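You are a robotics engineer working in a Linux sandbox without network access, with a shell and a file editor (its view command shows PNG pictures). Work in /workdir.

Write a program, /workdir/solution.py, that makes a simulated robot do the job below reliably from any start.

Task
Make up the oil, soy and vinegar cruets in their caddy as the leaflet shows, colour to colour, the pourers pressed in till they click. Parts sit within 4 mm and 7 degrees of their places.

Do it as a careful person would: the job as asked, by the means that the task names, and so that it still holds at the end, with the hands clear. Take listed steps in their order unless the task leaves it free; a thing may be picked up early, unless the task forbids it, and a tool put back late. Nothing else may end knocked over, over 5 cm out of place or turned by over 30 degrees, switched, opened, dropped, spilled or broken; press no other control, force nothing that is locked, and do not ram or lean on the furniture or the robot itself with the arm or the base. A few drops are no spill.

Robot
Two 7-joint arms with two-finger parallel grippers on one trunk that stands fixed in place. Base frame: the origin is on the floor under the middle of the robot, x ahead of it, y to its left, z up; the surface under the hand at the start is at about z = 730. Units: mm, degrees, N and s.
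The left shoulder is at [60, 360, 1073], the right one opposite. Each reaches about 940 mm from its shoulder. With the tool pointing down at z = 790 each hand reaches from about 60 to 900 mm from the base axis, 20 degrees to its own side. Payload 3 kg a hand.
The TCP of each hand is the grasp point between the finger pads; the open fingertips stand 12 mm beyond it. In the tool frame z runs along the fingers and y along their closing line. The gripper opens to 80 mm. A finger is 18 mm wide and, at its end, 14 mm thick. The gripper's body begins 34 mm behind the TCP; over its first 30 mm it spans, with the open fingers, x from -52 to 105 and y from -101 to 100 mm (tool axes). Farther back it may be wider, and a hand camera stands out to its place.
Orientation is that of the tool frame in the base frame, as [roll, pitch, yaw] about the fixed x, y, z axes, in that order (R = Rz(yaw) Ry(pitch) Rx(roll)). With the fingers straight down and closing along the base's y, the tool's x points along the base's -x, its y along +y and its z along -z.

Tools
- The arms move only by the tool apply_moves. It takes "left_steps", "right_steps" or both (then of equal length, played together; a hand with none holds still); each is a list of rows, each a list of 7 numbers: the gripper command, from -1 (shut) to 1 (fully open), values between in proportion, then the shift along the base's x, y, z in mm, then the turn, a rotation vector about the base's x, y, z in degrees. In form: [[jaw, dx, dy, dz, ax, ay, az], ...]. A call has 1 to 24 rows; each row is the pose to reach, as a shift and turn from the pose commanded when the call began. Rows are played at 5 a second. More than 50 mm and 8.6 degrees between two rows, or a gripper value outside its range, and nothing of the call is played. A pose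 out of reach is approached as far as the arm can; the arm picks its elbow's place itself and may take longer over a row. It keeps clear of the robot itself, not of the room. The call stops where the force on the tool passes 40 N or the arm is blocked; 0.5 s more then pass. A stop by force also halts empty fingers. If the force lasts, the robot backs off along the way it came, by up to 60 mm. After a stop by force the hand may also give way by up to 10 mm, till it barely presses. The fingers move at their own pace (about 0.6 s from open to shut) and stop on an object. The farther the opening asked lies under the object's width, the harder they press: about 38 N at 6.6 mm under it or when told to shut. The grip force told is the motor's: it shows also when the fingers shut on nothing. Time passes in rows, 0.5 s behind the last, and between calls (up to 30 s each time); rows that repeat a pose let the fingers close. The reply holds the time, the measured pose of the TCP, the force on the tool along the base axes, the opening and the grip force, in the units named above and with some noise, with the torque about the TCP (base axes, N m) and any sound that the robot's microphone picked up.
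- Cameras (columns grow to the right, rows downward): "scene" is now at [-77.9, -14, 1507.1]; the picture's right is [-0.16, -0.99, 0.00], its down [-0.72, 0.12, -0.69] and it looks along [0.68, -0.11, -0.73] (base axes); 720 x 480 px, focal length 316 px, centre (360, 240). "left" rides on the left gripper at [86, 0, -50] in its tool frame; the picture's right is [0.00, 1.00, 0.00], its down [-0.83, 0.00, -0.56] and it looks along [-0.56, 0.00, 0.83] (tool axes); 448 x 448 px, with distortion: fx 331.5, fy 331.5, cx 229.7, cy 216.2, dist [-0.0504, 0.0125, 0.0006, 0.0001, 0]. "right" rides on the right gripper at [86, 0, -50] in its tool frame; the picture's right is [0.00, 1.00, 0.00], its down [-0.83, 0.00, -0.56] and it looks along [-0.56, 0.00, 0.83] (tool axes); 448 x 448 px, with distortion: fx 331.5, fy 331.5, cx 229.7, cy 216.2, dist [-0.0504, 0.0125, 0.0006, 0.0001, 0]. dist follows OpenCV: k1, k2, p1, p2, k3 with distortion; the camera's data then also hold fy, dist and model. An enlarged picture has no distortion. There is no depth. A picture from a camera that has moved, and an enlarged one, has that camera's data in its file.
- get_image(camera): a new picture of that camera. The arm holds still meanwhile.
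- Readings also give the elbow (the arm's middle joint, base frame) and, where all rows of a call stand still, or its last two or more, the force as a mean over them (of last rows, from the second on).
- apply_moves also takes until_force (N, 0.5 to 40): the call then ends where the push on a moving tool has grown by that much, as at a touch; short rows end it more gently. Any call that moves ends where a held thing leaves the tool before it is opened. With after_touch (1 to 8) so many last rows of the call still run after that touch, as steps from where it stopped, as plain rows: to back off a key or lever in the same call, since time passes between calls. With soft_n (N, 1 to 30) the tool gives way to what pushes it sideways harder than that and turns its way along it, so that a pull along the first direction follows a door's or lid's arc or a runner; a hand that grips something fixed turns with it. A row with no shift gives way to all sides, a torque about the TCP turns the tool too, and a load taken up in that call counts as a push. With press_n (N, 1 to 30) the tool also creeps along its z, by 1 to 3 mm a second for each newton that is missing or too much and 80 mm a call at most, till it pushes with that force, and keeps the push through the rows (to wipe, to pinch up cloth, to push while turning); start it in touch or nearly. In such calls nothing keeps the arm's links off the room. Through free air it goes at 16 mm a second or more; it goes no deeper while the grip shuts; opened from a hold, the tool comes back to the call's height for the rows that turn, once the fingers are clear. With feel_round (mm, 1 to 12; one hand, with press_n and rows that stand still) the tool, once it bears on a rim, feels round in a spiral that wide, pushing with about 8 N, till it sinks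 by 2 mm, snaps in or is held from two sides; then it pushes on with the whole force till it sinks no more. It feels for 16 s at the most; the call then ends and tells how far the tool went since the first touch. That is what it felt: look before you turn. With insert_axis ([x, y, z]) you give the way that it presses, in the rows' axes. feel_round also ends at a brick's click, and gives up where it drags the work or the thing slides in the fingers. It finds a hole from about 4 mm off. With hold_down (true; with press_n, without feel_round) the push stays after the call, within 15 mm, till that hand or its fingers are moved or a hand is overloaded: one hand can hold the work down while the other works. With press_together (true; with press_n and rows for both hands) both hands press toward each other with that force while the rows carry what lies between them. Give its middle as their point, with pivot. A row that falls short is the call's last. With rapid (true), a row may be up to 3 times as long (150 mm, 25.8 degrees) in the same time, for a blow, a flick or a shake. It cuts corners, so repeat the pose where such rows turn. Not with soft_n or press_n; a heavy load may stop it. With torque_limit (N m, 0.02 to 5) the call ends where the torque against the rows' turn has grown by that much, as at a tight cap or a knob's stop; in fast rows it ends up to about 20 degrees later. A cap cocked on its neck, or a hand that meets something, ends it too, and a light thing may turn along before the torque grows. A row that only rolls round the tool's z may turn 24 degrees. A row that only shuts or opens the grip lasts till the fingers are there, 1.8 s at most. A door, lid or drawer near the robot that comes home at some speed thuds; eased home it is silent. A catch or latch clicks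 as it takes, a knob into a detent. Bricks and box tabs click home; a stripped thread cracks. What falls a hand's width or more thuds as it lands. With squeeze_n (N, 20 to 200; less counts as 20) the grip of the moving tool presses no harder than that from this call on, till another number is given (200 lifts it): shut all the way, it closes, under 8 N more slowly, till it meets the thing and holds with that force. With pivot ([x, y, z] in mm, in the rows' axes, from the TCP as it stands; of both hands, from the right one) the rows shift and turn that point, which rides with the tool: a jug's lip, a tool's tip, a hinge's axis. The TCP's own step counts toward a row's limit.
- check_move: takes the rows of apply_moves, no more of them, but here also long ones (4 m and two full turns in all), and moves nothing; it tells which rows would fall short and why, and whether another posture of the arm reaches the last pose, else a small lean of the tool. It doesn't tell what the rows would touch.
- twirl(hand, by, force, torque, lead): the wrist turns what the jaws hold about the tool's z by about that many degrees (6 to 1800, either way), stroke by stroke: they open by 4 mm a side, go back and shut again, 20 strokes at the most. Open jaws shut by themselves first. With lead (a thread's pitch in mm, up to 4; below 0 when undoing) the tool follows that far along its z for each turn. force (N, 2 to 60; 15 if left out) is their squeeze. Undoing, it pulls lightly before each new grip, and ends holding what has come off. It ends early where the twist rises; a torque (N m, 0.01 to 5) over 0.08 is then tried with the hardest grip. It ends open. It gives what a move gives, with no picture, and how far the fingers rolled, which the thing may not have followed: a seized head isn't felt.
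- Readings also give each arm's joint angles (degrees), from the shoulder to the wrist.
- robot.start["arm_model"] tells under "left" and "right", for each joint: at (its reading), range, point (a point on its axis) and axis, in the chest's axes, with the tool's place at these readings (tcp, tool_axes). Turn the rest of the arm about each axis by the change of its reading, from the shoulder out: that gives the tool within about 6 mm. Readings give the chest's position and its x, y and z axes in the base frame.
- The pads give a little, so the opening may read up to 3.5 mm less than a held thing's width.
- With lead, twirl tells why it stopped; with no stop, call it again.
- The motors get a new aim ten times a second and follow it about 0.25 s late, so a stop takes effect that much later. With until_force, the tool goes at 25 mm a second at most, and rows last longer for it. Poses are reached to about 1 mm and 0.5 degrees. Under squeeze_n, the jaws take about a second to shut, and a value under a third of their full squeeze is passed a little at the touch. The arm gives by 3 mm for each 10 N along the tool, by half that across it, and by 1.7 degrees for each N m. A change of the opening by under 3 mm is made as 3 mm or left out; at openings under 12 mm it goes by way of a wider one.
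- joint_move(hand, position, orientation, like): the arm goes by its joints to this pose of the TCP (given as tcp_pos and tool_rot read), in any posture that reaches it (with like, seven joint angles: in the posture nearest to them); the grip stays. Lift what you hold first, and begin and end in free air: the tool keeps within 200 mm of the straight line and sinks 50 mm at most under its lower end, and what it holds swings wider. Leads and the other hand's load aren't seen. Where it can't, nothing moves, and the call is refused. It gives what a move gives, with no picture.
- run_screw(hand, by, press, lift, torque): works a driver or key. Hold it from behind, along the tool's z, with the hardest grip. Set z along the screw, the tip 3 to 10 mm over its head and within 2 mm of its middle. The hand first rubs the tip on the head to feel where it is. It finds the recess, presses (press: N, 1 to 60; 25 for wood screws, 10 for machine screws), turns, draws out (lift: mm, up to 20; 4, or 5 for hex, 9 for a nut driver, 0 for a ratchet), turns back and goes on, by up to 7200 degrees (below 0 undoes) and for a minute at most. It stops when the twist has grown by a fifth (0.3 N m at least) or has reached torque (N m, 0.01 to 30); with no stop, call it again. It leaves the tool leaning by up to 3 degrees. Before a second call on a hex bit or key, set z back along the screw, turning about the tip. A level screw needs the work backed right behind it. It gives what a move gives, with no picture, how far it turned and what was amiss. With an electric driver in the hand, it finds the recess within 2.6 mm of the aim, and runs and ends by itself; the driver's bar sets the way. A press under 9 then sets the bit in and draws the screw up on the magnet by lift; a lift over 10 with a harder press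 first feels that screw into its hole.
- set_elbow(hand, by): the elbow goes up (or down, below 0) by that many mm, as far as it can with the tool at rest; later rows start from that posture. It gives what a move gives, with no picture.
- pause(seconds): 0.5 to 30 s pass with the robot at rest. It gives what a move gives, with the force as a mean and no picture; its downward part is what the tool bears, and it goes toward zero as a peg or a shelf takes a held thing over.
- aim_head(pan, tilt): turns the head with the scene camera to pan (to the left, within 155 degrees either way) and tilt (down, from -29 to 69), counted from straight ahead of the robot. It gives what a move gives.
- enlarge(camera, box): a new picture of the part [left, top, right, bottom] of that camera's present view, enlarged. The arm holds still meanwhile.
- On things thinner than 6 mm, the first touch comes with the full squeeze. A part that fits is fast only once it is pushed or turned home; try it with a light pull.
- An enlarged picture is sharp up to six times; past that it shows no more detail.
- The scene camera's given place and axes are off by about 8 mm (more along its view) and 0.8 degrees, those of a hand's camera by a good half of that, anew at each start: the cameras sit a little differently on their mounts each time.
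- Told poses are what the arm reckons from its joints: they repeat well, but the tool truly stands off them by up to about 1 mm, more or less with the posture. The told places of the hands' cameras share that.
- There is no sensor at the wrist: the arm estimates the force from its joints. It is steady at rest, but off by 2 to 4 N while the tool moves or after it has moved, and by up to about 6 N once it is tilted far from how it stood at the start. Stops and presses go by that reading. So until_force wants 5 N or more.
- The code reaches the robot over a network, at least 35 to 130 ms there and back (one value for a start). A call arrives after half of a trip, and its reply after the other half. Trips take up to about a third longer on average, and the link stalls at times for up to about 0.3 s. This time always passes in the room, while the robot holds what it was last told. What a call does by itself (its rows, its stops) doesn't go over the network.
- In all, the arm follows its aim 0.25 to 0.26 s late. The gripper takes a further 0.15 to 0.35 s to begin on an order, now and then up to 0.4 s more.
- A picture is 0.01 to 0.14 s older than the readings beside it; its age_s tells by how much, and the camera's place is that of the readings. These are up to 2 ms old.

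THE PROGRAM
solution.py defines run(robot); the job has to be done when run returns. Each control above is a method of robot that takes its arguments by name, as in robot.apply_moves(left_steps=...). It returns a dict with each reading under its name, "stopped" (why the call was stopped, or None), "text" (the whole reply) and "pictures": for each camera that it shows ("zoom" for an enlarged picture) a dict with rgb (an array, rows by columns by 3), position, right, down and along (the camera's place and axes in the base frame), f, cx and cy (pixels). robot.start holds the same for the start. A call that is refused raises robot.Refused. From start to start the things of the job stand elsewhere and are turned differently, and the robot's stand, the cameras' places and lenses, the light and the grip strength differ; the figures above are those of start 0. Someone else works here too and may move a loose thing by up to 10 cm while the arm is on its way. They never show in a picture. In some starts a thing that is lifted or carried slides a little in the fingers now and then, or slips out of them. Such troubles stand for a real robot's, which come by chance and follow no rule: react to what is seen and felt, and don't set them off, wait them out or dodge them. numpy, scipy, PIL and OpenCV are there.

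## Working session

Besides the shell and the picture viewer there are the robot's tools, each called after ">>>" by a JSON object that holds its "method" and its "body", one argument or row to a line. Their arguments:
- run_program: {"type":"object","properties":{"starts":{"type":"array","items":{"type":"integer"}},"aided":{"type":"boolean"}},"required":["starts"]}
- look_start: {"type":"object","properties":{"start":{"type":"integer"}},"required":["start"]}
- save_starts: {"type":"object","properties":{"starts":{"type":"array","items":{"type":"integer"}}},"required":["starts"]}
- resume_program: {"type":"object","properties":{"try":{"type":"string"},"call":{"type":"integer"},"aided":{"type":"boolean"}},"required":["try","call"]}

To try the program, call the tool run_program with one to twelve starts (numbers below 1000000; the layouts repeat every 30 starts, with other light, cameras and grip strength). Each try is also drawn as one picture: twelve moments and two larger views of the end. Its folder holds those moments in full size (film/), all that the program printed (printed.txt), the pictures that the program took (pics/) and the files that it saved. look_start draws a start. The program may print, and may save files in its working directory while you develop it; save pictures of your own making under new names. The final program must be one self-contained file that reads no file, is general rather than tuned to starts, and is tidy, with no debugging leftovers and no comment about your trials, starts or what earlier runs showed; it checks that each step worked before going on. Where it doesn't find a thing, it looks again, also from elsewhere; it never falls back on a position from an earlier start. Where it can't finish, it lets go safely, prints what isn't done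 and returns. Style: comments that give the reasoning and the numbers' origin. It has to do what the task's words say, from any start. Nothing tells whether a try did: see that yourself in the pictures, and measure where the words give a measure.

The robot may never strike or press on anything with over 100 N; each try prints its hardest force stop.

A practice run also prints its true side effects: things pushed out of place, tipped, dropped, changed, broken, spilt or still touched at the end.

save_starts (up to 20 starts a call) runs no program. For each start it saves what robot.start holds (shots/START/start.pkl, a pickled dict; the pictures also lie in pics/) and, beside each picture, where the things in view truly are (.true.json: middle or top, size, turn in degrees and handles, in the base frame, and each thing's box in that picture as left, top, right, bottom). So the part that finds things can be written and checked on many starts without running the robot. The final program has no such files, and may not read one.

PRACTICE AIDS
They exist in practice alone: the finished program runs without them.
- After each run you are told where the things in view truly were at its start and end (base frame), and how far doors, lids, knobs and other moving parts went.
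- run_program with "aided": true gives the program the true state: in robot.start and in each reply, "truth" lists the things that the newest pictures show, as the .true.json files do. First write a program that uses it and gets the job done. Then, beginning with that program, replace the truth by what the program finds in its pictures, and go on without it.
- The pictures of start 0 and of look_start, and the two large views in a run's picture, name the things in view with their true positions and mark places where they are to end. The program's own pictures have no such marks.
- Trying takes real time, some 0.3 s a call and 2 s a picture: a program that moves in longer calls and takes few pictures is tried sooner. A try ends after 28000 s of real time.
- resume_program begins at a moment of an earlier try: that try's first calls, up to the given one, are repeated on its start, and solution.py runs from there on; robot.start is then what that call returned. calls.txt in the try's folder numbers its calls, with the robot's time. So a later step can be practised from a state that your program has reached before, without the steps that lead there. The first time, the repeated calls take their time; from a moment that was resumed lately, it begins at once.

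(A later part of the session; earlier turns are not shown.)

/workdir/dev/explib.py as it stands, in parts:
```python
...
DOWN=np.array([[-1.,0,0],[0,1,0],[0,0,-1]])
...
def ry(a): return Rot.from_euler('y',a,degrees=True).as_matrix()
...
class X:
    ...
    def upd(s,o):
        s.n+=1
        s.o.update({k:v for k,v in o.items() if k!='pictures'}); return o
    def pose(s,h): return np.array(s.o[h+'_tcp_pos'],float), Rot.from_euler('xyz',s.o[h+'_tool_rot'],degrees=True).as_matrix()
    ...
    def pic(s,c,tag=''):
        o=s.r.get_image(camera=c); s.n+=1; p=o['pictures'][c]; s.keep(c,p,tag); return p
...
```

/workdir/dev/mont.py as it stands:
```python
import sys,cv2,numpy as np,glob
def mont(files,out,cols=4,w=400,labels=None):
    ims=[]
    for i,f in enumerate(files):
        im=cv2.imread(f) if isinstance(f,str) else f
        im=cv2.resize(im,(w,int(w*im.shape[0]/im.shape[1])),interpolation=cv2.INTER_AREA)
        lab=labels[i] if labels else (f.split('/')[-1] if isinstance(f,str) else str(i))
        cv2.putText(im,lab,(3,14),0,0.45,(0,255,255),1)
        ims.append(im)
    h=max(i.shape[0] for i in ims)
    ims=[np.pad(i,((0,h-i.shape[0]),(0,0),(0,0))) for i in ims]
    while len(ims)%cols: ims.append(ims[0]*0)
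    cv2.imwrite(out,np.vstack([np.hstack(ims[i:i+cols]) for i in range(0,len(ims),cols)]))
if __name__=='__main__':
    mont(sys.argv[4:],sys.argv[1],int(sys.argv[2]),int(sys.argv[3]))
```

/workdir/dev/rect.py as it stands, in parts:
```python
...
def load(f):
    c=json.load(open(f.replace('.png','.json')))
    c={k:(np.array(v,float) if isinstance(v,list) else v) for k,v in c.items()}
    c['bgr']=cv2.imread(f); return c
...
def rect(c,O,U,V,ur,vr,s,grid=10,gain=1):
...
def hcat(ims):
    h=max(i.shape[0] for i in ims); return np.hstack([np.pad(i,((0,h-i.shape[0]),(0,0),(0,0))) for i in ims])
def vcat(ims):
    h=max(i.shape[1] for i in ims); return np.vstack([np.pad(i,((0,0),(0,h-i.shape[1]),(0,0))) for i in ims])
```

View /tmp/m.png

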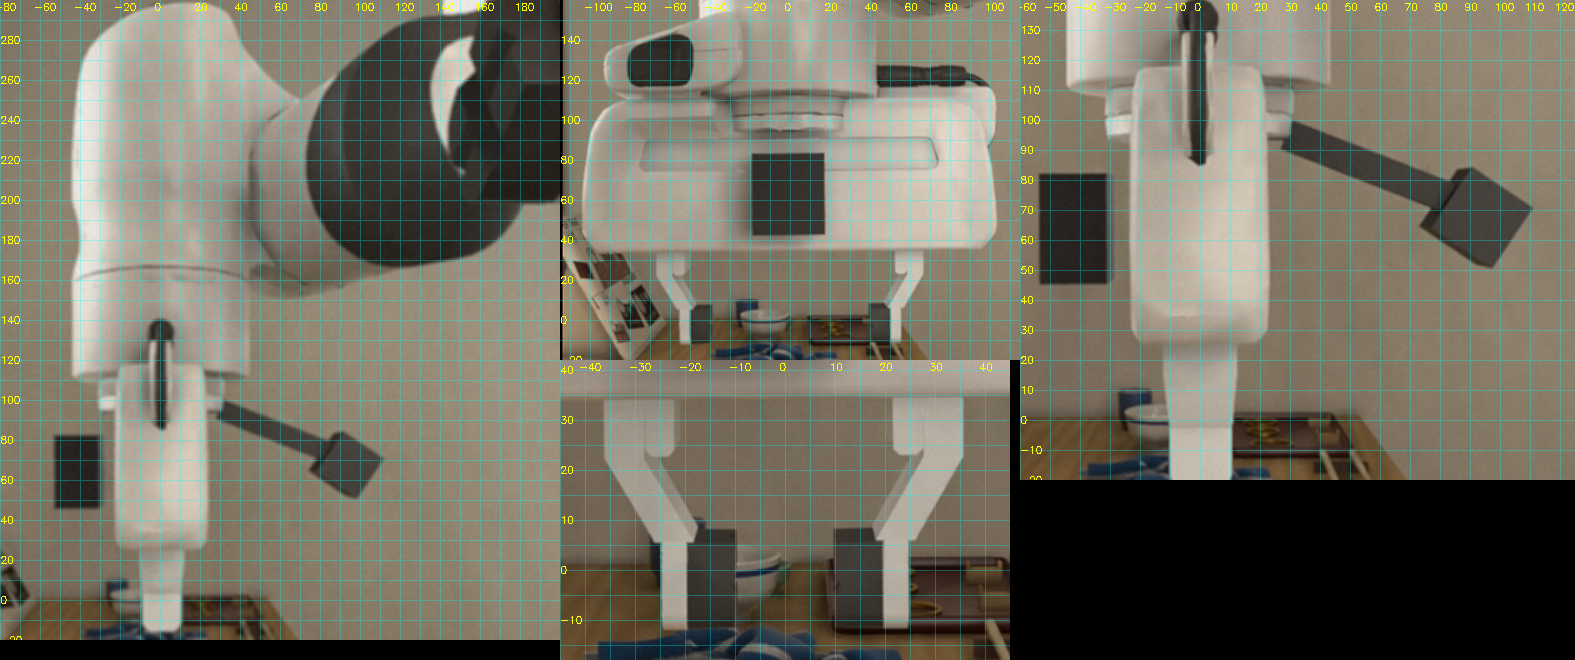

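```bash
cd /workdir
cat > /tmp/a.py <<'E'
import sys; sys.path.insert(0,'dev')
from rect import *
d='runs/005_start0/pics/'
def side(f,P,ur,vr,s,g,gain=1.3):
    c=load(d+f); v=np.array(P)-c['position']; v[2]=0; v/=np.linalg.norm(v)
    return rect(c,P,[v[1],-v[0],0],[0,0,1],ur,vr,s,g,gain)
def top(f,P,r,s,g,gain=1.3):
    return rect(load(d+f),P,[0,-1,0],[1,0,0],(-r,r),(-r,r),s,g,gain)
a=side('008_zoom.png',[680,246,742],(-36,36),(-15,150),5,5)
b=side('009_zoom.png',[680,246,742],(-24,24),(100,146),10,2)
c=top('013_zoom.png',[708,112,882],18,10,2)
w=top('020_zoom.png',[653,-205,782],45,5,5)
r=top('022_zoom.png',[632,-342,754],24,8,2)
y=np.radians(-165); ax=np.array([np.cos(y),np.sin(y),0])
p=rect(load(d+'025_zoom.png'),[770,-253,758.5],np.cross(-ax,[0,0,1]),-ax,(-22,22),(-40,40),10,2,1.8)
cv2.imwrite('/tmp/m.png',hcat([a,vcat([b,c]),vcat([w,r]),p]))
E
python3 /tmp/a.py
```

```text
(no output)
```

View /tmp/m.png

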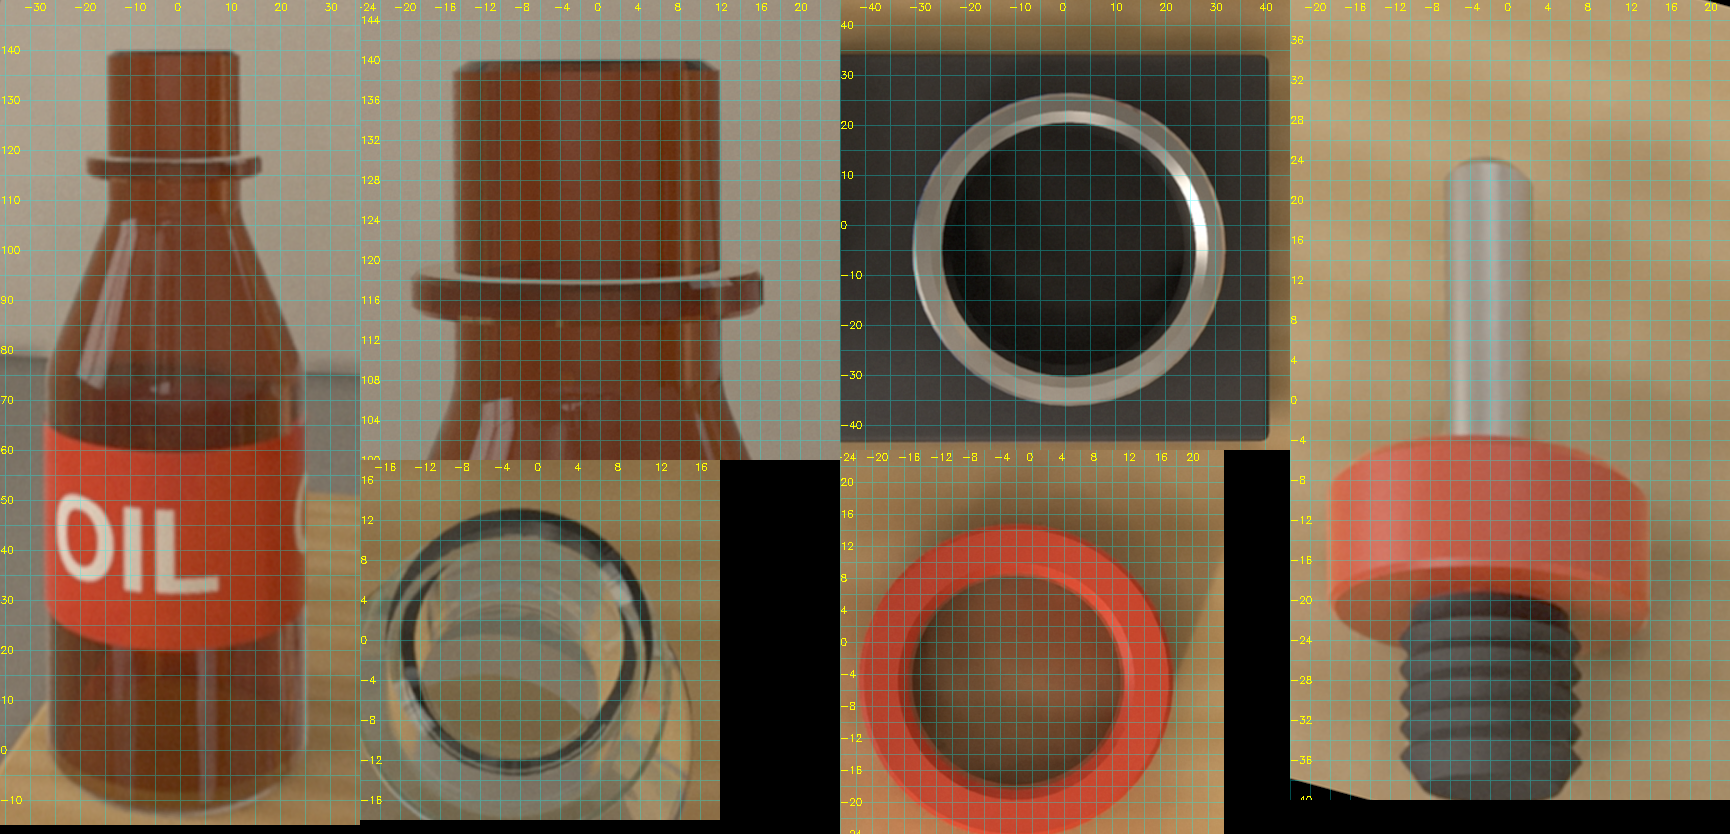

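```bash
cd /workdir; cat > /tmp/a.py <<'E'
import sys,pickle; sys.path.insert(0,'dev')
from mont import *
ims=[]
for s in range(30):
    d=pickle.load(open(f'shots/{s}/start.pkl','rb'))
    ims.append(d['pictures']['right']['rgb'][:,:,::-1].copy())
mont(ims,'/tmp/m.png',8,220)
for s in range(0,30,3):
    d=pickle.load(open(f'shots/{s}/start.pkl','rb'))
    print(s,[(c,p['f'],p['cx'],p['cy'],p.get('dist',[0])[0]) for c,p in d['pictures'].items()])
E
python3 /tmp/a.py
```

```text
0 [('scene', 316.1, 360.0, 240.0, 0), ('right', 331.5, 229.7, 216.2, np.float64(-0.0504)), ('left', 331.5, 229.7, 216.2, np.float64(-0.0504))]
3 [('scene', 347.8, 360.0, 240.0, 0), ('right', 331.5, 229.7, 216.2, np.float64(-0.0504)), ('left', 331.5, 229.7, 216.2, np.float64(-0.0504))]
6 [('scene', 337.3, 360.0, 240.0, 0), ('right', 331.5, 229.7, 216.2, np.float64(-0.0504)), ('left', 331.5, 229.7, 216.2, np.float64(-0.0504))]
9 [('scene', 284.9, 360.0, 240.0, 0), ('right', 331.5, 229.7, 216.2, np.float64(-0.0504)), ('left', 331.5, 229.7, 216.2, np.float64(-0.0504))]
12 [('scene', 277.3, 360.0, 240.0, 0), ('right', 331.5, 229.7, 216.2, np.float64(-0.0504)), ('left', 331.5, 229.7, 216.2, np.float64(-0.0504))]
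15 [('scene', 305.2, 360.0, 240.0, 0), ('right', 331.5, 229.7, 216.2, np.float64(-0.0504)), ('left', 331.5, 229.7, 216.2, np.float64(-0.0504))]
18 [('scene', 298.8, 360.0, 240.0, 0), ('right', 331.5, 229.7, 216.2, np.float64(-0.0504)), ('left', 331.5, 229.7, 216.2, np.float64(-0.0504))]
21 [('scene', 303.9, 360.0, 240.0, 0), ('right', 331.5, 229.7, 216.2, np.float64(-0.0504)), ('left', 331.5, 229.7, 216.2, np.float64(-0.0504))]
24 [('scene', 271.5, 360.0, 240.0, 0), ('right', 331.5, 229.7, 216.2, np.float64(-0.0504)), ('left', 331.5, 229.7, 216.2, np.float64(-0.0504))]
27 [('scene', 280.9, 360.0, 240.0, 0), ('right', 331.5, 229.7, 216.2, np.float64(-0.0504)), ('left', 331.5, 229.7, 216.2, np.float64(-0.0504))]
```

View /tmp/m.png

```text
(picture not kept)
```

```bash
cd /workdir
cat > dev/e3.py <<'E'
def both(x,L,Rr):
    rows={}
    ds={}
    for h,(p,R) in (('left',L),('right',Rr)):
        p0,R0=x.pose(h); ds[h]=(np.array(p,float)-p0,Rot.from_matrix(R@R0.T).as_rotvec(degrees=True))
    n=int(np.ceil(max(max(np.linalg.norm(d)/45,np.linalg.norm(w)/8) for d,w in ds.values())))
    for h,(d,w) in ds.items():
        rows[h+'_steps']=[[1,*map(float,d*min(1,(i+1)/n)),*map(float,w*min(1,(i+1)/n))] for i in range(n+1)]
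    o=x.upd(x.r.apply_moves(**rows))
    if o['stopped'] or 'short' in o['text']: print(o['stopped'],o['text'][-400:])
def run(robot):
    x=X(robot)
    for (X0,Z,t),ys in (((450,1090,0),(120,360,600)),((650,1060,20),(600,360,120))):
        for y in ys:
            R=ry(t)@DOWN
            both(x,([X0,y,Z],R),([X0,y-720,Z],R))
            x.pic('left','survey'); x.pic('right','survey')
E
cat dev/explib.py dev/e3.py > solution.py
```

```text
(no output)
```

>>> {"method": "run_program", "body": {
  "starts": [0,1,2,3,4,5,6,7,8,9,10,11]
}}

```text
start 0: the program ran to its end; ended at 15 s after 18 calls; force stops 0; side effects: none; picture: runs/007_start0/film.png
truly, at the start (base frame, mm): oil cruet middle [680.0, 246.0, 812.0], turned 144.0 degrees; drip ring middle [632.0, -342.0, 748.0], turned -77.0 degrees; dust cap middle [866.0, -41.0, 745.0], turned 12.0 degrees; soy cruet middle [708.0, 112.0, 812.0], turned -147.0 degrees; drip ring middle [574.0, -563.0, 736.0], turned -165.0 degrees; dust cap middle [800.0, -431.0, 757.0], turned 66.0 degrees; vinegar cruet middle [511.0, -111.0, 812.0], turned 104.0 degrees; drip ring middle [505.0, -373.0, 748.0], turned 159.0 degrees; dust cap middle [737.0, -433.0, 757.0], turned -75.0 degrees; pourer middle [770.0, -253.0, 758.0], turned -165.0 degrees; pourer middle [759.0, -385.0, 758.0], turned 152.0 degrees; pourer middle [671.0, -505.0, 758.0], turned 6.0 degrees; bottle caddy middle [653.0, -120.0, 762.0], turned -90.0 degrees; long bamboo board middle [673.0, -120.0, 745.0], turned -90.0 degrees
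truly, at the end (base frame, mm): oil cruet middle [680.0, 246.0, 812.0], turned 144.0 degrees; drip ring middle [632.0, -342.0, 748.0], turned -77.0 degrees; dust cap middle [866.0, -41.0, 745.0], turned 12.0 degrees; soy cruet middle [708.0, 112.0, 812.0], turned -147.0 degrees; drip ring middle [574.0, -563.0, 736.0], turned -165.0 degrees; dust cap middle [800.0, -431.0, 757.0], turned 66.0 degrees; vinegar cruet middle [511.0, -111.0, 812.0], turned 104.0 degrees; drip ring middle [505.0, -373.0, 748.0], turned 159.0 degrees; dust cap middle [737.0, -433.0, 757.0], turned -75.0 degrees; pourer middle [770.0, -253.0, 758.0], turned -165.0 degrees; pourer middle [759.0, -385.0, 758.0], turned 152.0 degrees; pourer middle [671.0, -505.0, 758.0], turned 6.0 degrees; bottle caddy middle [653.0, -120.0, 762.0], turned -90.0 degrees; long bamboo board middle [673.0, -120.0, 745.0], turned -90.0 degrees; cruet leaflet middle [943.0, -420.0, 863.0], turned -90.0 degrees

start 1: the program ran to its end; ended at 15 s after 18 calls; force stops 0; side effects: none; picture: runs/007_start1/film.png
truly, at the start (base frame, mm): oil cruet middle [736.0, 212.0, 812.0], turned -177.0 degrees; drip ring middle [622.0, -426.0, 748.0], turned -68.0 degrees; dust cap middle [801.0, -60.0, 757.0], turned 80.0 degrees; soy cruet middle [678.0, 328.0, 812.0], turned 117.0 degrees; drip ring middle [581.0, -328.0, 748.0], turned -46.0 degrees; dust cap middle [652.0, -330.0, 757.0], turned -104.0 degrees; vinegar cruet middle [614.0, 213.0, 812.0], turned 126.0 degrees; drip ring middle [585.0, -514.0, 736.0], turned 143.0 degrees; dust cap middle [803.0, -461.0, 757.0], turned 76.0 degrees; pourer middle [731.0, -266.0, 758.0], turned 119.0 degrees; pourer middle [724.0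, -331.0, 759.0], turned 18.0 degrees; pourer middle [734.0, -434.0, 759.0], turned -31.0 degrees; bottle caddy middle [653.0, -70.0, 762.0], turned -90.0 degrees; long bamboo board middle [673.0, -70.0, 745.0], turned -90.0 degrees
truly, at the end (base frame, mm): oil cruet middle [736.0, 212.0, 812.0], turned -177.0 degrees; drip ring middle [622.0, -426.0, 748.0], turned -68.0 degrees; dust cap middle [801.0, -60.0, 757.0], turned 80.0 degrees; soy cruet middle [678.0, 328.0, 812.0], turned 117.0 degrees; drip ring middle [581.0, -328.0, 748.0], turned -46.0 degrees; dust cap middle [652.0, -330.0, 757.0], turned -104.0 degrees; vinegar cruet middle [614.0, 213.0, 812.0], turned 126.0 degrees; drip ring middle [585.0, -514.0, 736.0], turned 143.0 degrees; dust cap middle [803.0, -461.0, 757.0], turned 76.0 degrees; pourer middle [731.0, -266.0, 758.0], turned 119.0 degrees; pourer middle [724.0, -331.0, 759.0], turned 18.0 degrees; pourer middle [734.0, -434.0, 759.0], turned -31.0 degrees; bottle caddy middle [653.0, -70.0, 762.0], turned -90.0 degrees; long bamboo board middle [673.0, -70.0, 745.0], turned -90.0 degrees
truly, parts that move: door lever turns from 0 (shut) to 40 (open) degrees: -0 at the start, -0 to -0 on the way, -0 at the end

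start 2: the program ran to its end; ended at 15 s after 18 calls; force stops 0; side effects: none; picture: runs/007_start2/film.png
truly, at the start (base frame, mm): oil cruet middle [752.0, 194.0, 812.0], turned 92.0 degrees; drip ring middle [557.0, -132.0, 748.0], turned -148.0 degrees; dust cap middle [734.0, -174.0, 757.0], turned -153.0 degrees; soy cruet middle [664.0, 229.0, 812.0], turned 97.0 degrees; drip ring middle [579.0, -462.0, 748.0], turned 145.0 degrees; dust cap middle [821.0, -448.0, 757.0], turned -32.0 degrees; vinegar cruet middle [565.0, 115.0, 812.0], turned -178.0 degrees; drip ring middle [494.0, -373.0, 744.0], turned -135.0 degrees; dust cap middle [772.0, -498.0, 757.0], turned -176.0 degrees; pourer middle [883.0, -210.0, 751.0], turned -164.0 degrees; pourer middle [674.0, -441.0, 758.0], turned 93.0 degrees; pourer middle [712.0, -512.0, 758.0], turned 34.0 degrees; bottle caddy middle [653.0, -120.0, 762.0], turned -90.0 degrees; long bamboo board middle [673.0, -120.0, 745.0], turned -90.0 degrees
truly, at the end (base frame, mm): oil cruet middle [752.0, 194.0, 812.0], turned 92.0 degrees; drip ring middle [557.0, -132.0, 748.0], turned -148.0 degrees; dust cap middle [734.0, -174.0, 757.0], turned -153.0 degrees; soy cruet middle [664.0, 229.0, 812.0], turned 97.0 degrees; drip ring middle [579.0, -462.0, 748.0], turned 145.0 degrees; dust cap middle [821.0, -448.0, 757.0], turned -32.0 degrees; vinegar cruet middle [565.0, 115.0, 812.0], turned -178.0 degrees; drip ring middle [494.0, -373.0, 744.0], turned -135.0 degrees; dust cap middle [772.0, -498.0, 757.0], turned -176.0 degrees; pourer middle [883.0, -210.0, 751.0], turned -164.0 degrees; pourer middle [674.0, -441.0, 758.0], turned 93.0 degrees; pourer middle [712.0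, -512.0, 758.0], turned 34.0 degrees; bottle caddy middle [653.0, -120.0, 762.0], turned -90.0 degrees; long bamboo board middle [673.0, -120.0, 745.0], turned -90.0 degrees; cruet leaflet middle [951.0, -455.0, 863.0], turned -89.0 degrees

start 3: the program ran to its end; ended at 14 s after 18 calls; force stops 0; side effects: none; picture: runs/007_start3/film.png
truly, at the start (base frame, mm): oil cruet middle [645.0, 165.0, 812.0], turned 147.0 degrees; drip ring middle [506.0, -133.0, 748.0], turned 109.0 degrees; dust cap middle [854.0, -21.0, 745.0], turned 148.0 degrees; soy cruet middle [744.0, 163.0, 812.0], turned -147.0 degrees; drip ring middle [518.0, -453.0, 748.0], turned 156.0 degrees; dust cap middle [763.0, -418.0, 757.0], turned 170.0 degrees; vinegar cruet middle [540.0, -64.0, 812.0], turned 170.0 degrees; drip ring middle [556.0, -527.0, 745.0], turned -82.0 degrees; dust cap middle [735.0, -356.0, 757.0], turned 21.0 degrees; pourer middle [804.0, -175.0, 758.0], turned -117.0 degrees; pourer middle [701.0, -422.0, 758.0], turned 179.0 degrees; pourer middle [676.0, -525.0, 746.0], turned -167.0 degrees; bottle caddy middle [653.0, -120.0, 762.0], turned -90.0 degrees; long bamboo board middle [673.0, -120.0, 745.0], turned -90.0 degrees; cruet leaflet middle [943.0, -420.0, 863.0], turned -90.0 degrees
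truly, at the end (base frame, mm): oil cruet middle [645.0, 165.0, 812.0], turned 147.0 degrees; drip ring middle [506.0, -133.0, 748.0], turned 109.0 degrees; dust cap middle [854.0, -21.0, 745.0], turned 148.0 degrees; soy cruet middle [744.0, 163.0, 812.0], turned -147.0 degrees; drip ring middle [518.0, -453.0, 748.0], turned 156.0 degrees; dust cap middle [763.0, -418.0, 757.0], turned 170.0 degrees; vinegar cruet middle [540.0, -64.0, 812.0], turned 170.0 degrees; drip ring middle [556.0, -527.0, 745.0], turned -82.0 degrees; dust cap middle [735.0, -356.0, 757.0], turned 21.0 degrees; pourer middle [804.0, -175.0, 758.0], turned -117.0 degrees; pourer middle [701.0, -422.0, 758.0], turned 179.0 degrees; pourer middle [676.0, -525.0, 746.0], turned -167.0 degrees; bottle caddy middle [653.0, -120.0, 762.0], turned -90.0 degrees; long bamboo board middle [673.0, -120.0, 745.0], turned -90.0 degrees; cruet leaflet middle [943.0, -420.0, 863.0], turned -90.0 degrees

start 4: the program ran to its end; ended at 15 s after 18 calls; force stops 0; side effects: none; picture: runs/007_start4/film.png
truly, at the start (base frame, mm): oil cruet middle [804.0, 406.0, 812.0], turned 85.0 degrees; drip ring middle [545.0, 90.0, 745.0], turned -131.0 degrees; dust cap middle [854.0, 160.0, 757.0], turned -26.0 degrees; soy cruet middle [717.0, 371.0, 812.0], turned -70.0 degrees; drip ring middle [639.0, -281.0, 748.0], turned -50.0 degrees; dust cap middle [804.0, -288.0, 757.0], turned -79.0 degrees; vinegar cruet middle [573.0, 325.0, 812.0], turned 32.0 degrees; drip ring middle [564.0, -227.0, 748.0], turned 64.0 degrees; dust cap middle [866.0, -329.0, 745.0], turned 36.0 degrees; pourer middle [859.0, 76.0, 758.0], turned 6.0 degrees; pourer middle [714.0, -177.0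, 758.0], turned 78.0 degrees; pourer middle [785.0, -216.0, 758.0], turned 112.0 degrees; green tray middle [473.0, -685.0, 745.0], turned -90.0 degrees
truly, at the end (base frame, mm): oil cruet middle [804.0, 406.0, 812.0], turned 85.0 degrees; drip ring middle [545.0, 90.0, 745.0], turned -131.0 degrees; dust cap middle [854.0, 160.0, 757.0], turned -26.0 degrees; soy cruet middle [717.0, 371.0, 812.0], turned -70.0 degrees; drip ring middle [639.0, -281.0, 748.0], turned -50.0 degrees; dust cap middle [804.0, -288.0, 757.0], turned -79.0 degrees; vinegar cruet middle [573.0, 325.0, 812.0], turned 32.0 degrees; drip ring middle [564.0, -227.0, 748.0], turned 64.0 degrees; dust cap middle [866.0, -329.0, 745.0], turned 36.0 degrees; pourer middle [859.0, 76.0, 758.0], turned 6.0 degrees; pourer middle [714.0, -177.0, 758.0], turned 78.0 degrees; pourer middle [785.0, -216.0, 758.0], turned 112.0 degrees; bottle caddy middle [703.0, 80.0, 762.0], turned -90.0 degrees; long bamboo board middle [723.0, 80.0, 745.0], turned -90.0 degrees; green tray middle [473.0, -685.0, 745.0], turned -90.0 degrees

start 5: the program ran to its end; ended at 16 s after 18 calls; force stops 0; side effects: none; picture: runs/007_start5/film.png
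truly, at the start (base frame, mm): oil cruet middle [728.0, 426.0, 812.0], turned -90.0 degrees; drip ring middle [536.0, -148.0, 748.0], turned -23.0 degrees; dust cap middle [774.0, -27.0, 757.0], turned -35.0 degrees; soy cruet middle [782.0, 282.0, 812.0], turned -106.0 degrees; drip ring middle [580.0, -363.0, 748.0], turned -31.0 degrees; dust cap middle [819.0, -244.0, 757.0], turned -90.0 degrees; vinegar cruet middle [555.0, 189.0, 812.0], turned 123.0 degrees; drip ring middle [511.0, -373.0, 744.0], turned 13.0 degrees; dust cap middle [720.0, -241.0, 757.0], turned 83.0 degrees; pourer middle [875.0, -8.0, 746.0], turned -68.0 degrees; pourer middle [669.0, -222.0, 758.0], turned -28.0 degrees; pourer middle [649.0, -329.0, 759.0], turned 136.0 degrees; bottle caddy middle [653.0, 30.0, 762.0], turned -90.0 degrees; long bamboo board middle [673.0, 30.0, 745.0], turned -90.0 degrees
truly, at the end (base frame, mm): oil cruet middle [728.0, 426.0, 812.0], turned -90.0 degrees; drip ring middle [536.0, -148.0, 748.0], turned -23.0 degrees; dust cap middle [774.0, -27.0, 757.0], turned -35.0 degrees; soy cruet middle [782.0, 282.0, 812.0], turned -106.0 degrees; drip ring middle [580.0, -363.0, 748.0], turned -31.0 degrees; dust cap middle [819.0, -244.0, 757.0], turned -90.0 degrees; vinegar cruet middle [555.0, 189.0, 812.0], turned 123.0 degrees; drip ring middle [511.0, -373.0, 744.0], turned 13.0 degrees; pourer middle [875.0, -8.0, 746.0], turned -68.0 degrees; pourer middle [669.0, -222.0, 758.0], turned -28.0 degrees; pourer middle [649.0, -329.0, 759.0], turned 136.0 degrees; bottle caddy middle [653.0, 30.0, 762.0], turned -90.0 degrees; long bamboo board middle [673.0, 30.0, 745.0], turned -90.0 degrees; green tray middle [423.0, -735.0, 745.0],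 turned -90.0 degrees

start 6: the program ran to its end; ended at 14 s after 18 calls; force stops 0; side effects: none; picture: runs/007_start6/film.png
truly, at the start (base frame, mm): oil cruet middle [852.0, 276.0, 812.0], turned 21.0 degrees; drip ring middle [584.0, -238.0, 748.0], turned 71.0 degrees; dust cap middle [800.0, -260.0, 757.0], turned -113.0 degrees; soy cruet middle [778.0, 418.0, 756.0], turned 2.0 degrees; drip ring middle [575.0, -348.0, 748.0], turned -66.0 degrees; dust cap middle [722.0, -360.0, 757.0], turned -66.0 degrees; vinegar cruet middle [603.0, 75.0, 812.0], turned 134.0 degrees; drip ring middle [603.0, -418.0, 748.0], turned 36.0 degrees; dust cap middle [770.0, -424.0, 757.0], turned 104.0 degrees; pourer middle [808.0, -88.0, 758.0], turned 146.0 degrees; pourer middle [821.0, -533.0, 747.0], turned 139.0 degrees; pourer middle [717.0, -576.0, 747.0], turned 90.0 degrees; bottle caddy middle [703.0, -70.0, 762.0], turned -90.0 degrees; long bamboo board middle [723.0, -70.0, 745.0], turned -90.0 degrees; cruet leaflet middle [993.0, -370.0, 863.0], turned -90.0 degrees
truly, at the end (base frame, mm): oil cruet middle [852.0, 276.0, 812.0], turned 21.0 degrees; drip ring middle [584.0, -238.0, 748.0], turned 71.0 degrees; dust cap middle [800.0, -260.0, 757.0], turned -113.0 degrees; soy cruet middle [778.0, 418.0, 756.0], turned 2.0 degrees; drip ring middle [575.0, -348.0, 748.0], turned -66.0 degrees; dust cap middle [722.0, -360.0, 757.0], turned -66.0 degrees; vinegar cruet middle [603.0, 75.0, 812.0], turned 134.0 degrees; drip ring middle [603.0, -418.0, 748.0], turned 36.0 degrees; dust cap middle [770.0, -424.0, 757.0], turned 104.0 degrees; pourer middle [808.0, -88.0, 758.0], turned 146.0 degrees; pourer middle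 [821.0, -533.0, 747.0], turned 139.0 degrees; pourer middle [717.0, -576.0, 747.0], turned 90.0 degrees; bottle caddy middle [703.0, -70.0, 762.0], turned -90.0 degrees; long bamboo board middle [723.0, -70.0, 745.0], turned -90.0 degrees; green tray middle [473.0, -835.0, 745.0], turned -90.0 degrees

start 7: the program ran to its end; ended at 14 s after 18 calls; force stops 0; side effects: none; picture: runs/007_start7/film.png
truly, at the start (base frame, mm): oil cruet middle [823.0, 200.0, 812.0], turned -145.0 degrees; drip ring middle [539.0, -80.0, 748.0], turned 18.0 degrees; dust cap middle [725.0, -200.0, 757.0], turned -90.0 degrees; soy cruet middle [730.0, 157.0, 812.0], turned 146.0 degrees; drip ring middle [497.0, -384.0, 746.0], turned -137.0 degrees; dust cap middle [756.0, -394.0, 757.0], turned -124.0 degrees; vinegar cruet middle [591.0, 107.0, 812.0], turned -100.0 degrees; drip ring middle [559.0, -474.0, 748.0], turned 57.0 degrees; dust cap middle [823.0, -389.0, 757.0], turned 93.0 degrees; pourer middle [749.0, -81.0, 758.0], turned -88.0 degrees; pourer middle [728.0, -503.0, 758.0], turned 89.0 degrees; pourer middle [670.0, -538.0, 746.0], turned -12.0 degrees; bottle caddy middle [653.0, -120.0, 762.0], turned -90.0 degrees; long bamboo board middle [673.0, -120.0, 745.0], turned -90.0 degrees
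truly, at the end (base frame, mm): oil cruet middle [823.0, 200.0, 812.0], turned -145.0 degrees; drip ring middle [539.0, -80.0, 748.0], turned 18.0 degrees; dust cap middle [725.0, -200.0, 757.0], turned -90.0 degrees; soy cruet middle [730.0, 157.0, 812.0], turned 146.0 degrees; drip ring middle [497.0, -384.0, 746.0], turned -137.0 degrees; dust cap middle [756.0, -394.0, 757.0], turned -124.0 degrees; vinegar cruet middle [591.0, 107.0, 812.0], turned -100.0 degrees; drip ring middle [559.0, -474.0, 748.0], turned 57.0 degrees; dust cap middle [823.0, -389.0, 757.0], turned 93.0 degrees; pourer middle [749.0, -81.0, 758.0], turned -88.0 degrees; pourer middle [728.0, -503.0, 758.0], turned 89.0 degrees; pourer middle [670.0, -538.0, 746.0], turned -12.0 degrees; bottle caddy middle [653.0, -120.0, 762.0], turned -90.0 degrees; long bamboo board middle [673.0, -120.0, 745.0], turned -90.0 degrees; cruet leaflet middle [946.0, -401.0, 863.0], turned -91.0 degrees

start 8: the program ran to its end; ended at 15 s after 18 calls; force stops 0; side effects: none; picture: runs/007_start8/film.png
truly, at the start (base frame, mm): oil cruet middle [791.0, 420.0, 812.0], turned -170.0 degrees; drip ring middle [571.0, 134.0, 748.0], turned -127.0 degrees; dust cap middle [800.0, 77.0, 757.0], turned 132.0 degrees; soy cruet middle [753.0, 269.0, 812.0], turned 78.0 degrees; drip ring middle [556.0, -254.0, 748.0], turned -36.0 degrees; dust cap middle [774.0, -212.0, 757.0], turned 114.0 degrees; vinegar cruet middle [647.0, 358.0, 812.0], turned 71.0 degrees; drip ring middle [578.0, -343.0, 748.0], turned -117.0 degrees; dust cap middle [702.0, -388.0, 738.0], turned -180.0 degrees; pourer middle [834.0, -108.0, 759.0], turned -119.0 degrees; pourer middle [708.0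, -148.0, 759.0], turned -67.0 degrees; pourer middle [695.0, -293.0, 759.0], turned 125.0 degrees; bottle caddy middle [703.0, 30.0, 762.0], turned -90.0 degrees; long bamboo board middle [723.0, 30.0, 745.0], turned -90.0 degrees
truly, at the end (base frame, mm): oil cruet middle [791.0, 420.0, 812.0], turned -170.0 degrees; drip ring middle [571.0, 134.0, 748.0], turned -127.0 degrees; dust cap middle [800.0, 77.0, 757.0], turned 132.0 degrees; soy cruet middle [753.0, 269.0, 812.0], turned 78.0 degrees; drip ring middle [556.0, -254.0, 748.0], turned -36.0 degrees; dust cap middle [774.0, -212.0, 757.0], turned 114.0 degrees; vinegar cruet middle [647.0, 358.0, 812.0], turned 71.0 degrees; drip ring middle [578.0, -343.0, 748.0], turned -117.0 degrees; dust cap middle [702.0, -388.0, 738.0], turned -180.0 degrees; pourer middle [834.0, -108.0, 759.0], turned -119.0 degrees; pourer middle [708.0, -148.0, 759.0], turned -67.0 degrees; pourer middle [695.0, -293.0, 759.0], turned 125.0 degrees; bottle caddy middle [703.0, 30.0, 762.0], turned -90.0 degrees; long bamboo board middle [723.0, 30.0, 745.0], turned -90.0 degrees; green tray middle [473.0, -735.0, 745.0], turned -90.0 degrees

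start 9: the program ran to its end; ended at 14 s after 18 calls; force stops 0; side effects: none; picture: runs/007_start9/film.png
truly, at the start (base frame, mm): oil cruet middle [729.0, 146.0, 812.0], turned -177.0 degrees; drip ring middle [563.0, -110.0, 748.0], turned -134.0 degrees; dust cap middle [761.0, -441.0, 757.0], turned -44.0 degrees; soy cruet middle [645.0, -21.0, 812.0], turned 114.0 degrees; drip ring middle [538.0, -658.0, 736.0], turned 90.0 degrees; dust cap middle [726.0, -519.0, 757.0], turned 142.0 degrees; vinegar cruet middle [404.0, -75.0, 756.0], turned -87.0 degrees; drip ring middle [531.0, -567.0, 748.0], turned 24.0 degrees; dust cap middle [716.0, -575.0, 757.0], turned 22.0 degrees; pourer middle [906.0, -274.0, 747.0], turned 172.0 degrees; pourer middle [658.0, -498.0, 758.0], turned 65.0 degrees; pourer middle [714.0, -700.0, 751.0], turned 133.0 degrees; bottle caddy middle [653.0, -220.0, 762.0], turned -90.0 degrees; long bamboo board middle [673.0, -220.0, 745.0], turned -90.0 degrees
truly, at the end (base frame, mm): oil cruet middle [729.0, 146.0, 812.0], turned -177.0 degrees; drip ring middle [563.0, -110.0, 748.0], turned -134.0 degrees; dust cap middle [761.0, -441.0, 757.0], turned -44.0 degrees; soy cruet middle [645.0, -21.0, 812.0], turned 114.0 degrees; drip ring middle [538.0, -658.0, 736.0], turned 90.0 degrees; dust cap middle [726.0, -519.0, 757.0], turned 142.0 degrees; vinegar cruet middle [404.0, -75.0, 756.0], turned -87.0 degrees; drip ring middle [531.0, -567.0, 748.0], turned 24.0 degrees; dust cap middle [716.0, -575.0, 757.0], turned 22.0 degrees; pourer middle [906.0, -274.0, 747.0], turned 172.0 degrees; pourer middle [658.0, -498.0, 758.0], turned 65.0 degrees; pourer middle [714.0, -700.0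, 751.0], turned 133.0 degrees; cruet leaflet middle [943.0, -520.0, 863.0], turned -90.0 degrees

start 10: the program ran to its end; ended at 14 s after 18 calls; force stops 0; side effects: none; picture: runs/007_start10/film.png
truly, at the start (base frame, mm): oil cruet middle [695.0, 293.0, 812.0], turned -164.0 degrees; drip ring middle [556.0, -108.0, 748.0], turned 150.0 degrees; dust cap middle [796.0, -197.0, 757.0], turned -10.0 degrees; soy cruet middle [755.0, 194.0, 812.0], turned 153.0 degrees; drip ring middle [510.0, -327.0, 748.0], turned 99.0 degrees; dust cap middle [740.0, -331.0, 757.0], turned -98.0 degrees; vinegar cruet middle [513.0, 54.0, 812.0], turned 103.0 degrees; drip ring middle [580.0, -441.0, 748.0], turned 29.0 degrees; dust cap middle [746.0, -385.0, 757.0], turned 173.0 degrees; pourer middle [873.0, -56.0, 746.0], turned -101.0 degrees; pourer middle [662.0, -317.0, 758.0], turned -146.0 degrees; pourer middle [757.0, -446.0, 758.0], turned -3.0 degrees; bottle caddy middle [653.0, -70.0, 762.0], turned -90.0 degrees; long bamboo board middle [673.0, -70.0, 745.0], turned -90.0 degrees
truly, at the end (base frame, mm): oil cruet middle [695.0, 293.0, 812.0], turned -164.0 degrees; drip ring middle [556.0, -108.0, 748.0], turned 150.0 degrees; dust cap middle [796.0, -197.0, 757.0], turned -10.0 degrees; soy cruet middle [755.0, 194.0, 812.0], turned 153.0 degrees; drip ring middle [510.0, -327.0, 748.0], turned 99.0 degrees; dust cap middle [740.0, -331.0, 757.0], turned -98.0 degrees; vinegar cruet middle [513.0, 54.0, 812.0], turned 103.0 degrees; drip ring middle [580.0, -441.0, 748.0], turned 29.0 degrees; dust cap middle [746.0, -385.0, 757.0], turned 173.0 degrees; pourer middle [873.0, -56.0, 746.0], turned -101.0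 degrees; pourer middle [662.0, -317.0, 758.0], turned -146.0 degrees; pourer middle [757.0, -446.0, 758.0], turned -3.0 degrees; bottle caddy middle [653.0, -70.0, 762.0], turned -90.0 degrees; long bamboo board middle [673.0, -70.0, 745.0], turned -90.0 degrees; cruet leaflet middle [943.0, -370.0, 863.0], turned -90.0 degrees

start 11: the program ran to its end; ended at 14 s after 18 calls; force stops 0; side effects: none; picture: runs/007_start11/film.png
truly, at the start (base frame, mm): oil cruet middle [938.0, 194.0, 755.0], turned -91.0 degrees; drip ring middle [522.0, -308.0, 748.0], turned -167.0 degrees; dust cap middle [732.0, -223.0, 757.0], turned -127.0 degrees; soy cruet middle [724.0, 274.0, 812.0], turned 62.0 degrees; drip ring middle [531.0, -374.0, 748.0], turned 110.0 degrees; dust cap middle [650.0, -329.0, 757.0], turned -17.0 degrees; vinegar cruet middle [416.0, -276.0, 756.0], turned 90.0 degrees; drip ring middle [553.0, -466.0, 748.0], turned -171.0 degrees; dust cap middle [792.0, -511.0, 757.0], turned -90.0 degrees; pourer middle [744.0, -326.0, 758.0], turned -114.0 degrees; pourer middle [728.0, -395.0, 758.0], turned -124.0 degrees; pourer middle [733.0, -499.0, 758.0], turned 26.0 degrees; bottle caddy middle [653.0, -120.0, 762.0], turned -90.0 degrees; long bamboo board middle [673.0, -120.0, 745.0], turned -90.0 degrees
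truly, at the end (base frame, mm): oil cruet middle [938.0, 194.0, 755.0], turned -91.0 degrees; drip ring middle [522.0, -308.0, 748.0], turned -167.0 degrees; dust cap middle [732.0, -223.0, 757.0], turned -127.0 degrees; soy cruet middle [724.0, 274.0, 812.0], turned 62.0 degrees; drip ring middle [531.0, -374.0, 748.0], turned 110.0 degrees; dust cap middle [650.0, -329.0, 757.0], turned -17.0 degrees; vinegar cruet middle [416.0, -276.0, 756.0], turned 90.0 degrees; drip ring middle [553.0, -466.0, 748.0], turned -171.0 degrees; dust cap middle [792.0, -511.0, 757.0], turned -90.0 degrees; pourer middle [744.0, -326.0, 758.0], turned -114.0 degrees; pourer middle [728.0, -395.0, 758.0], turned -124.0 degrees; pourer middle [733.0, -499.0, 758.0], turned 26.0 degrees; bottle caddy middle [653.0, -120.0, 762.0], turned -90.0 degrees; long bamboo board middle [673.0, -120.0, 745.0], turned -90.0 degrees; cruet leaflet middle [953.0, -431.0, 863.0], turned -90.0 degrees
```

```bash
cd /workdir
python3 dev/mont.py /tmp/m.png 6 300 $(ls runs/007_start11/pics/*.png | grep -v 000_) $(ls runs/007_start6/pics/*.png | grep -v 000_); ls -l --time-style=full-iso runs/007_start{0,1,2,11}/calls.txt
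```

```text
-rw-r--r-- 1 agent agent 354 1970-01-01 00:00:00.000000000 +0000 runs/007_start0/calls.txt
-rw-r--r-- 1 agent agent 354 1970-01-01 00:00:00.000000000 +0000 runs/007_start1/calls.txt
-rw-r--r-- 1 agent agent 351 1970-01-01 00:00:00.000000000 +0000 runs/007_start11/calls.txt
-rw-r--r-- 1 agent agent 354 1970-01-01 00:00:00.000000000 +0000 runs/007_start2/calls.txt
```

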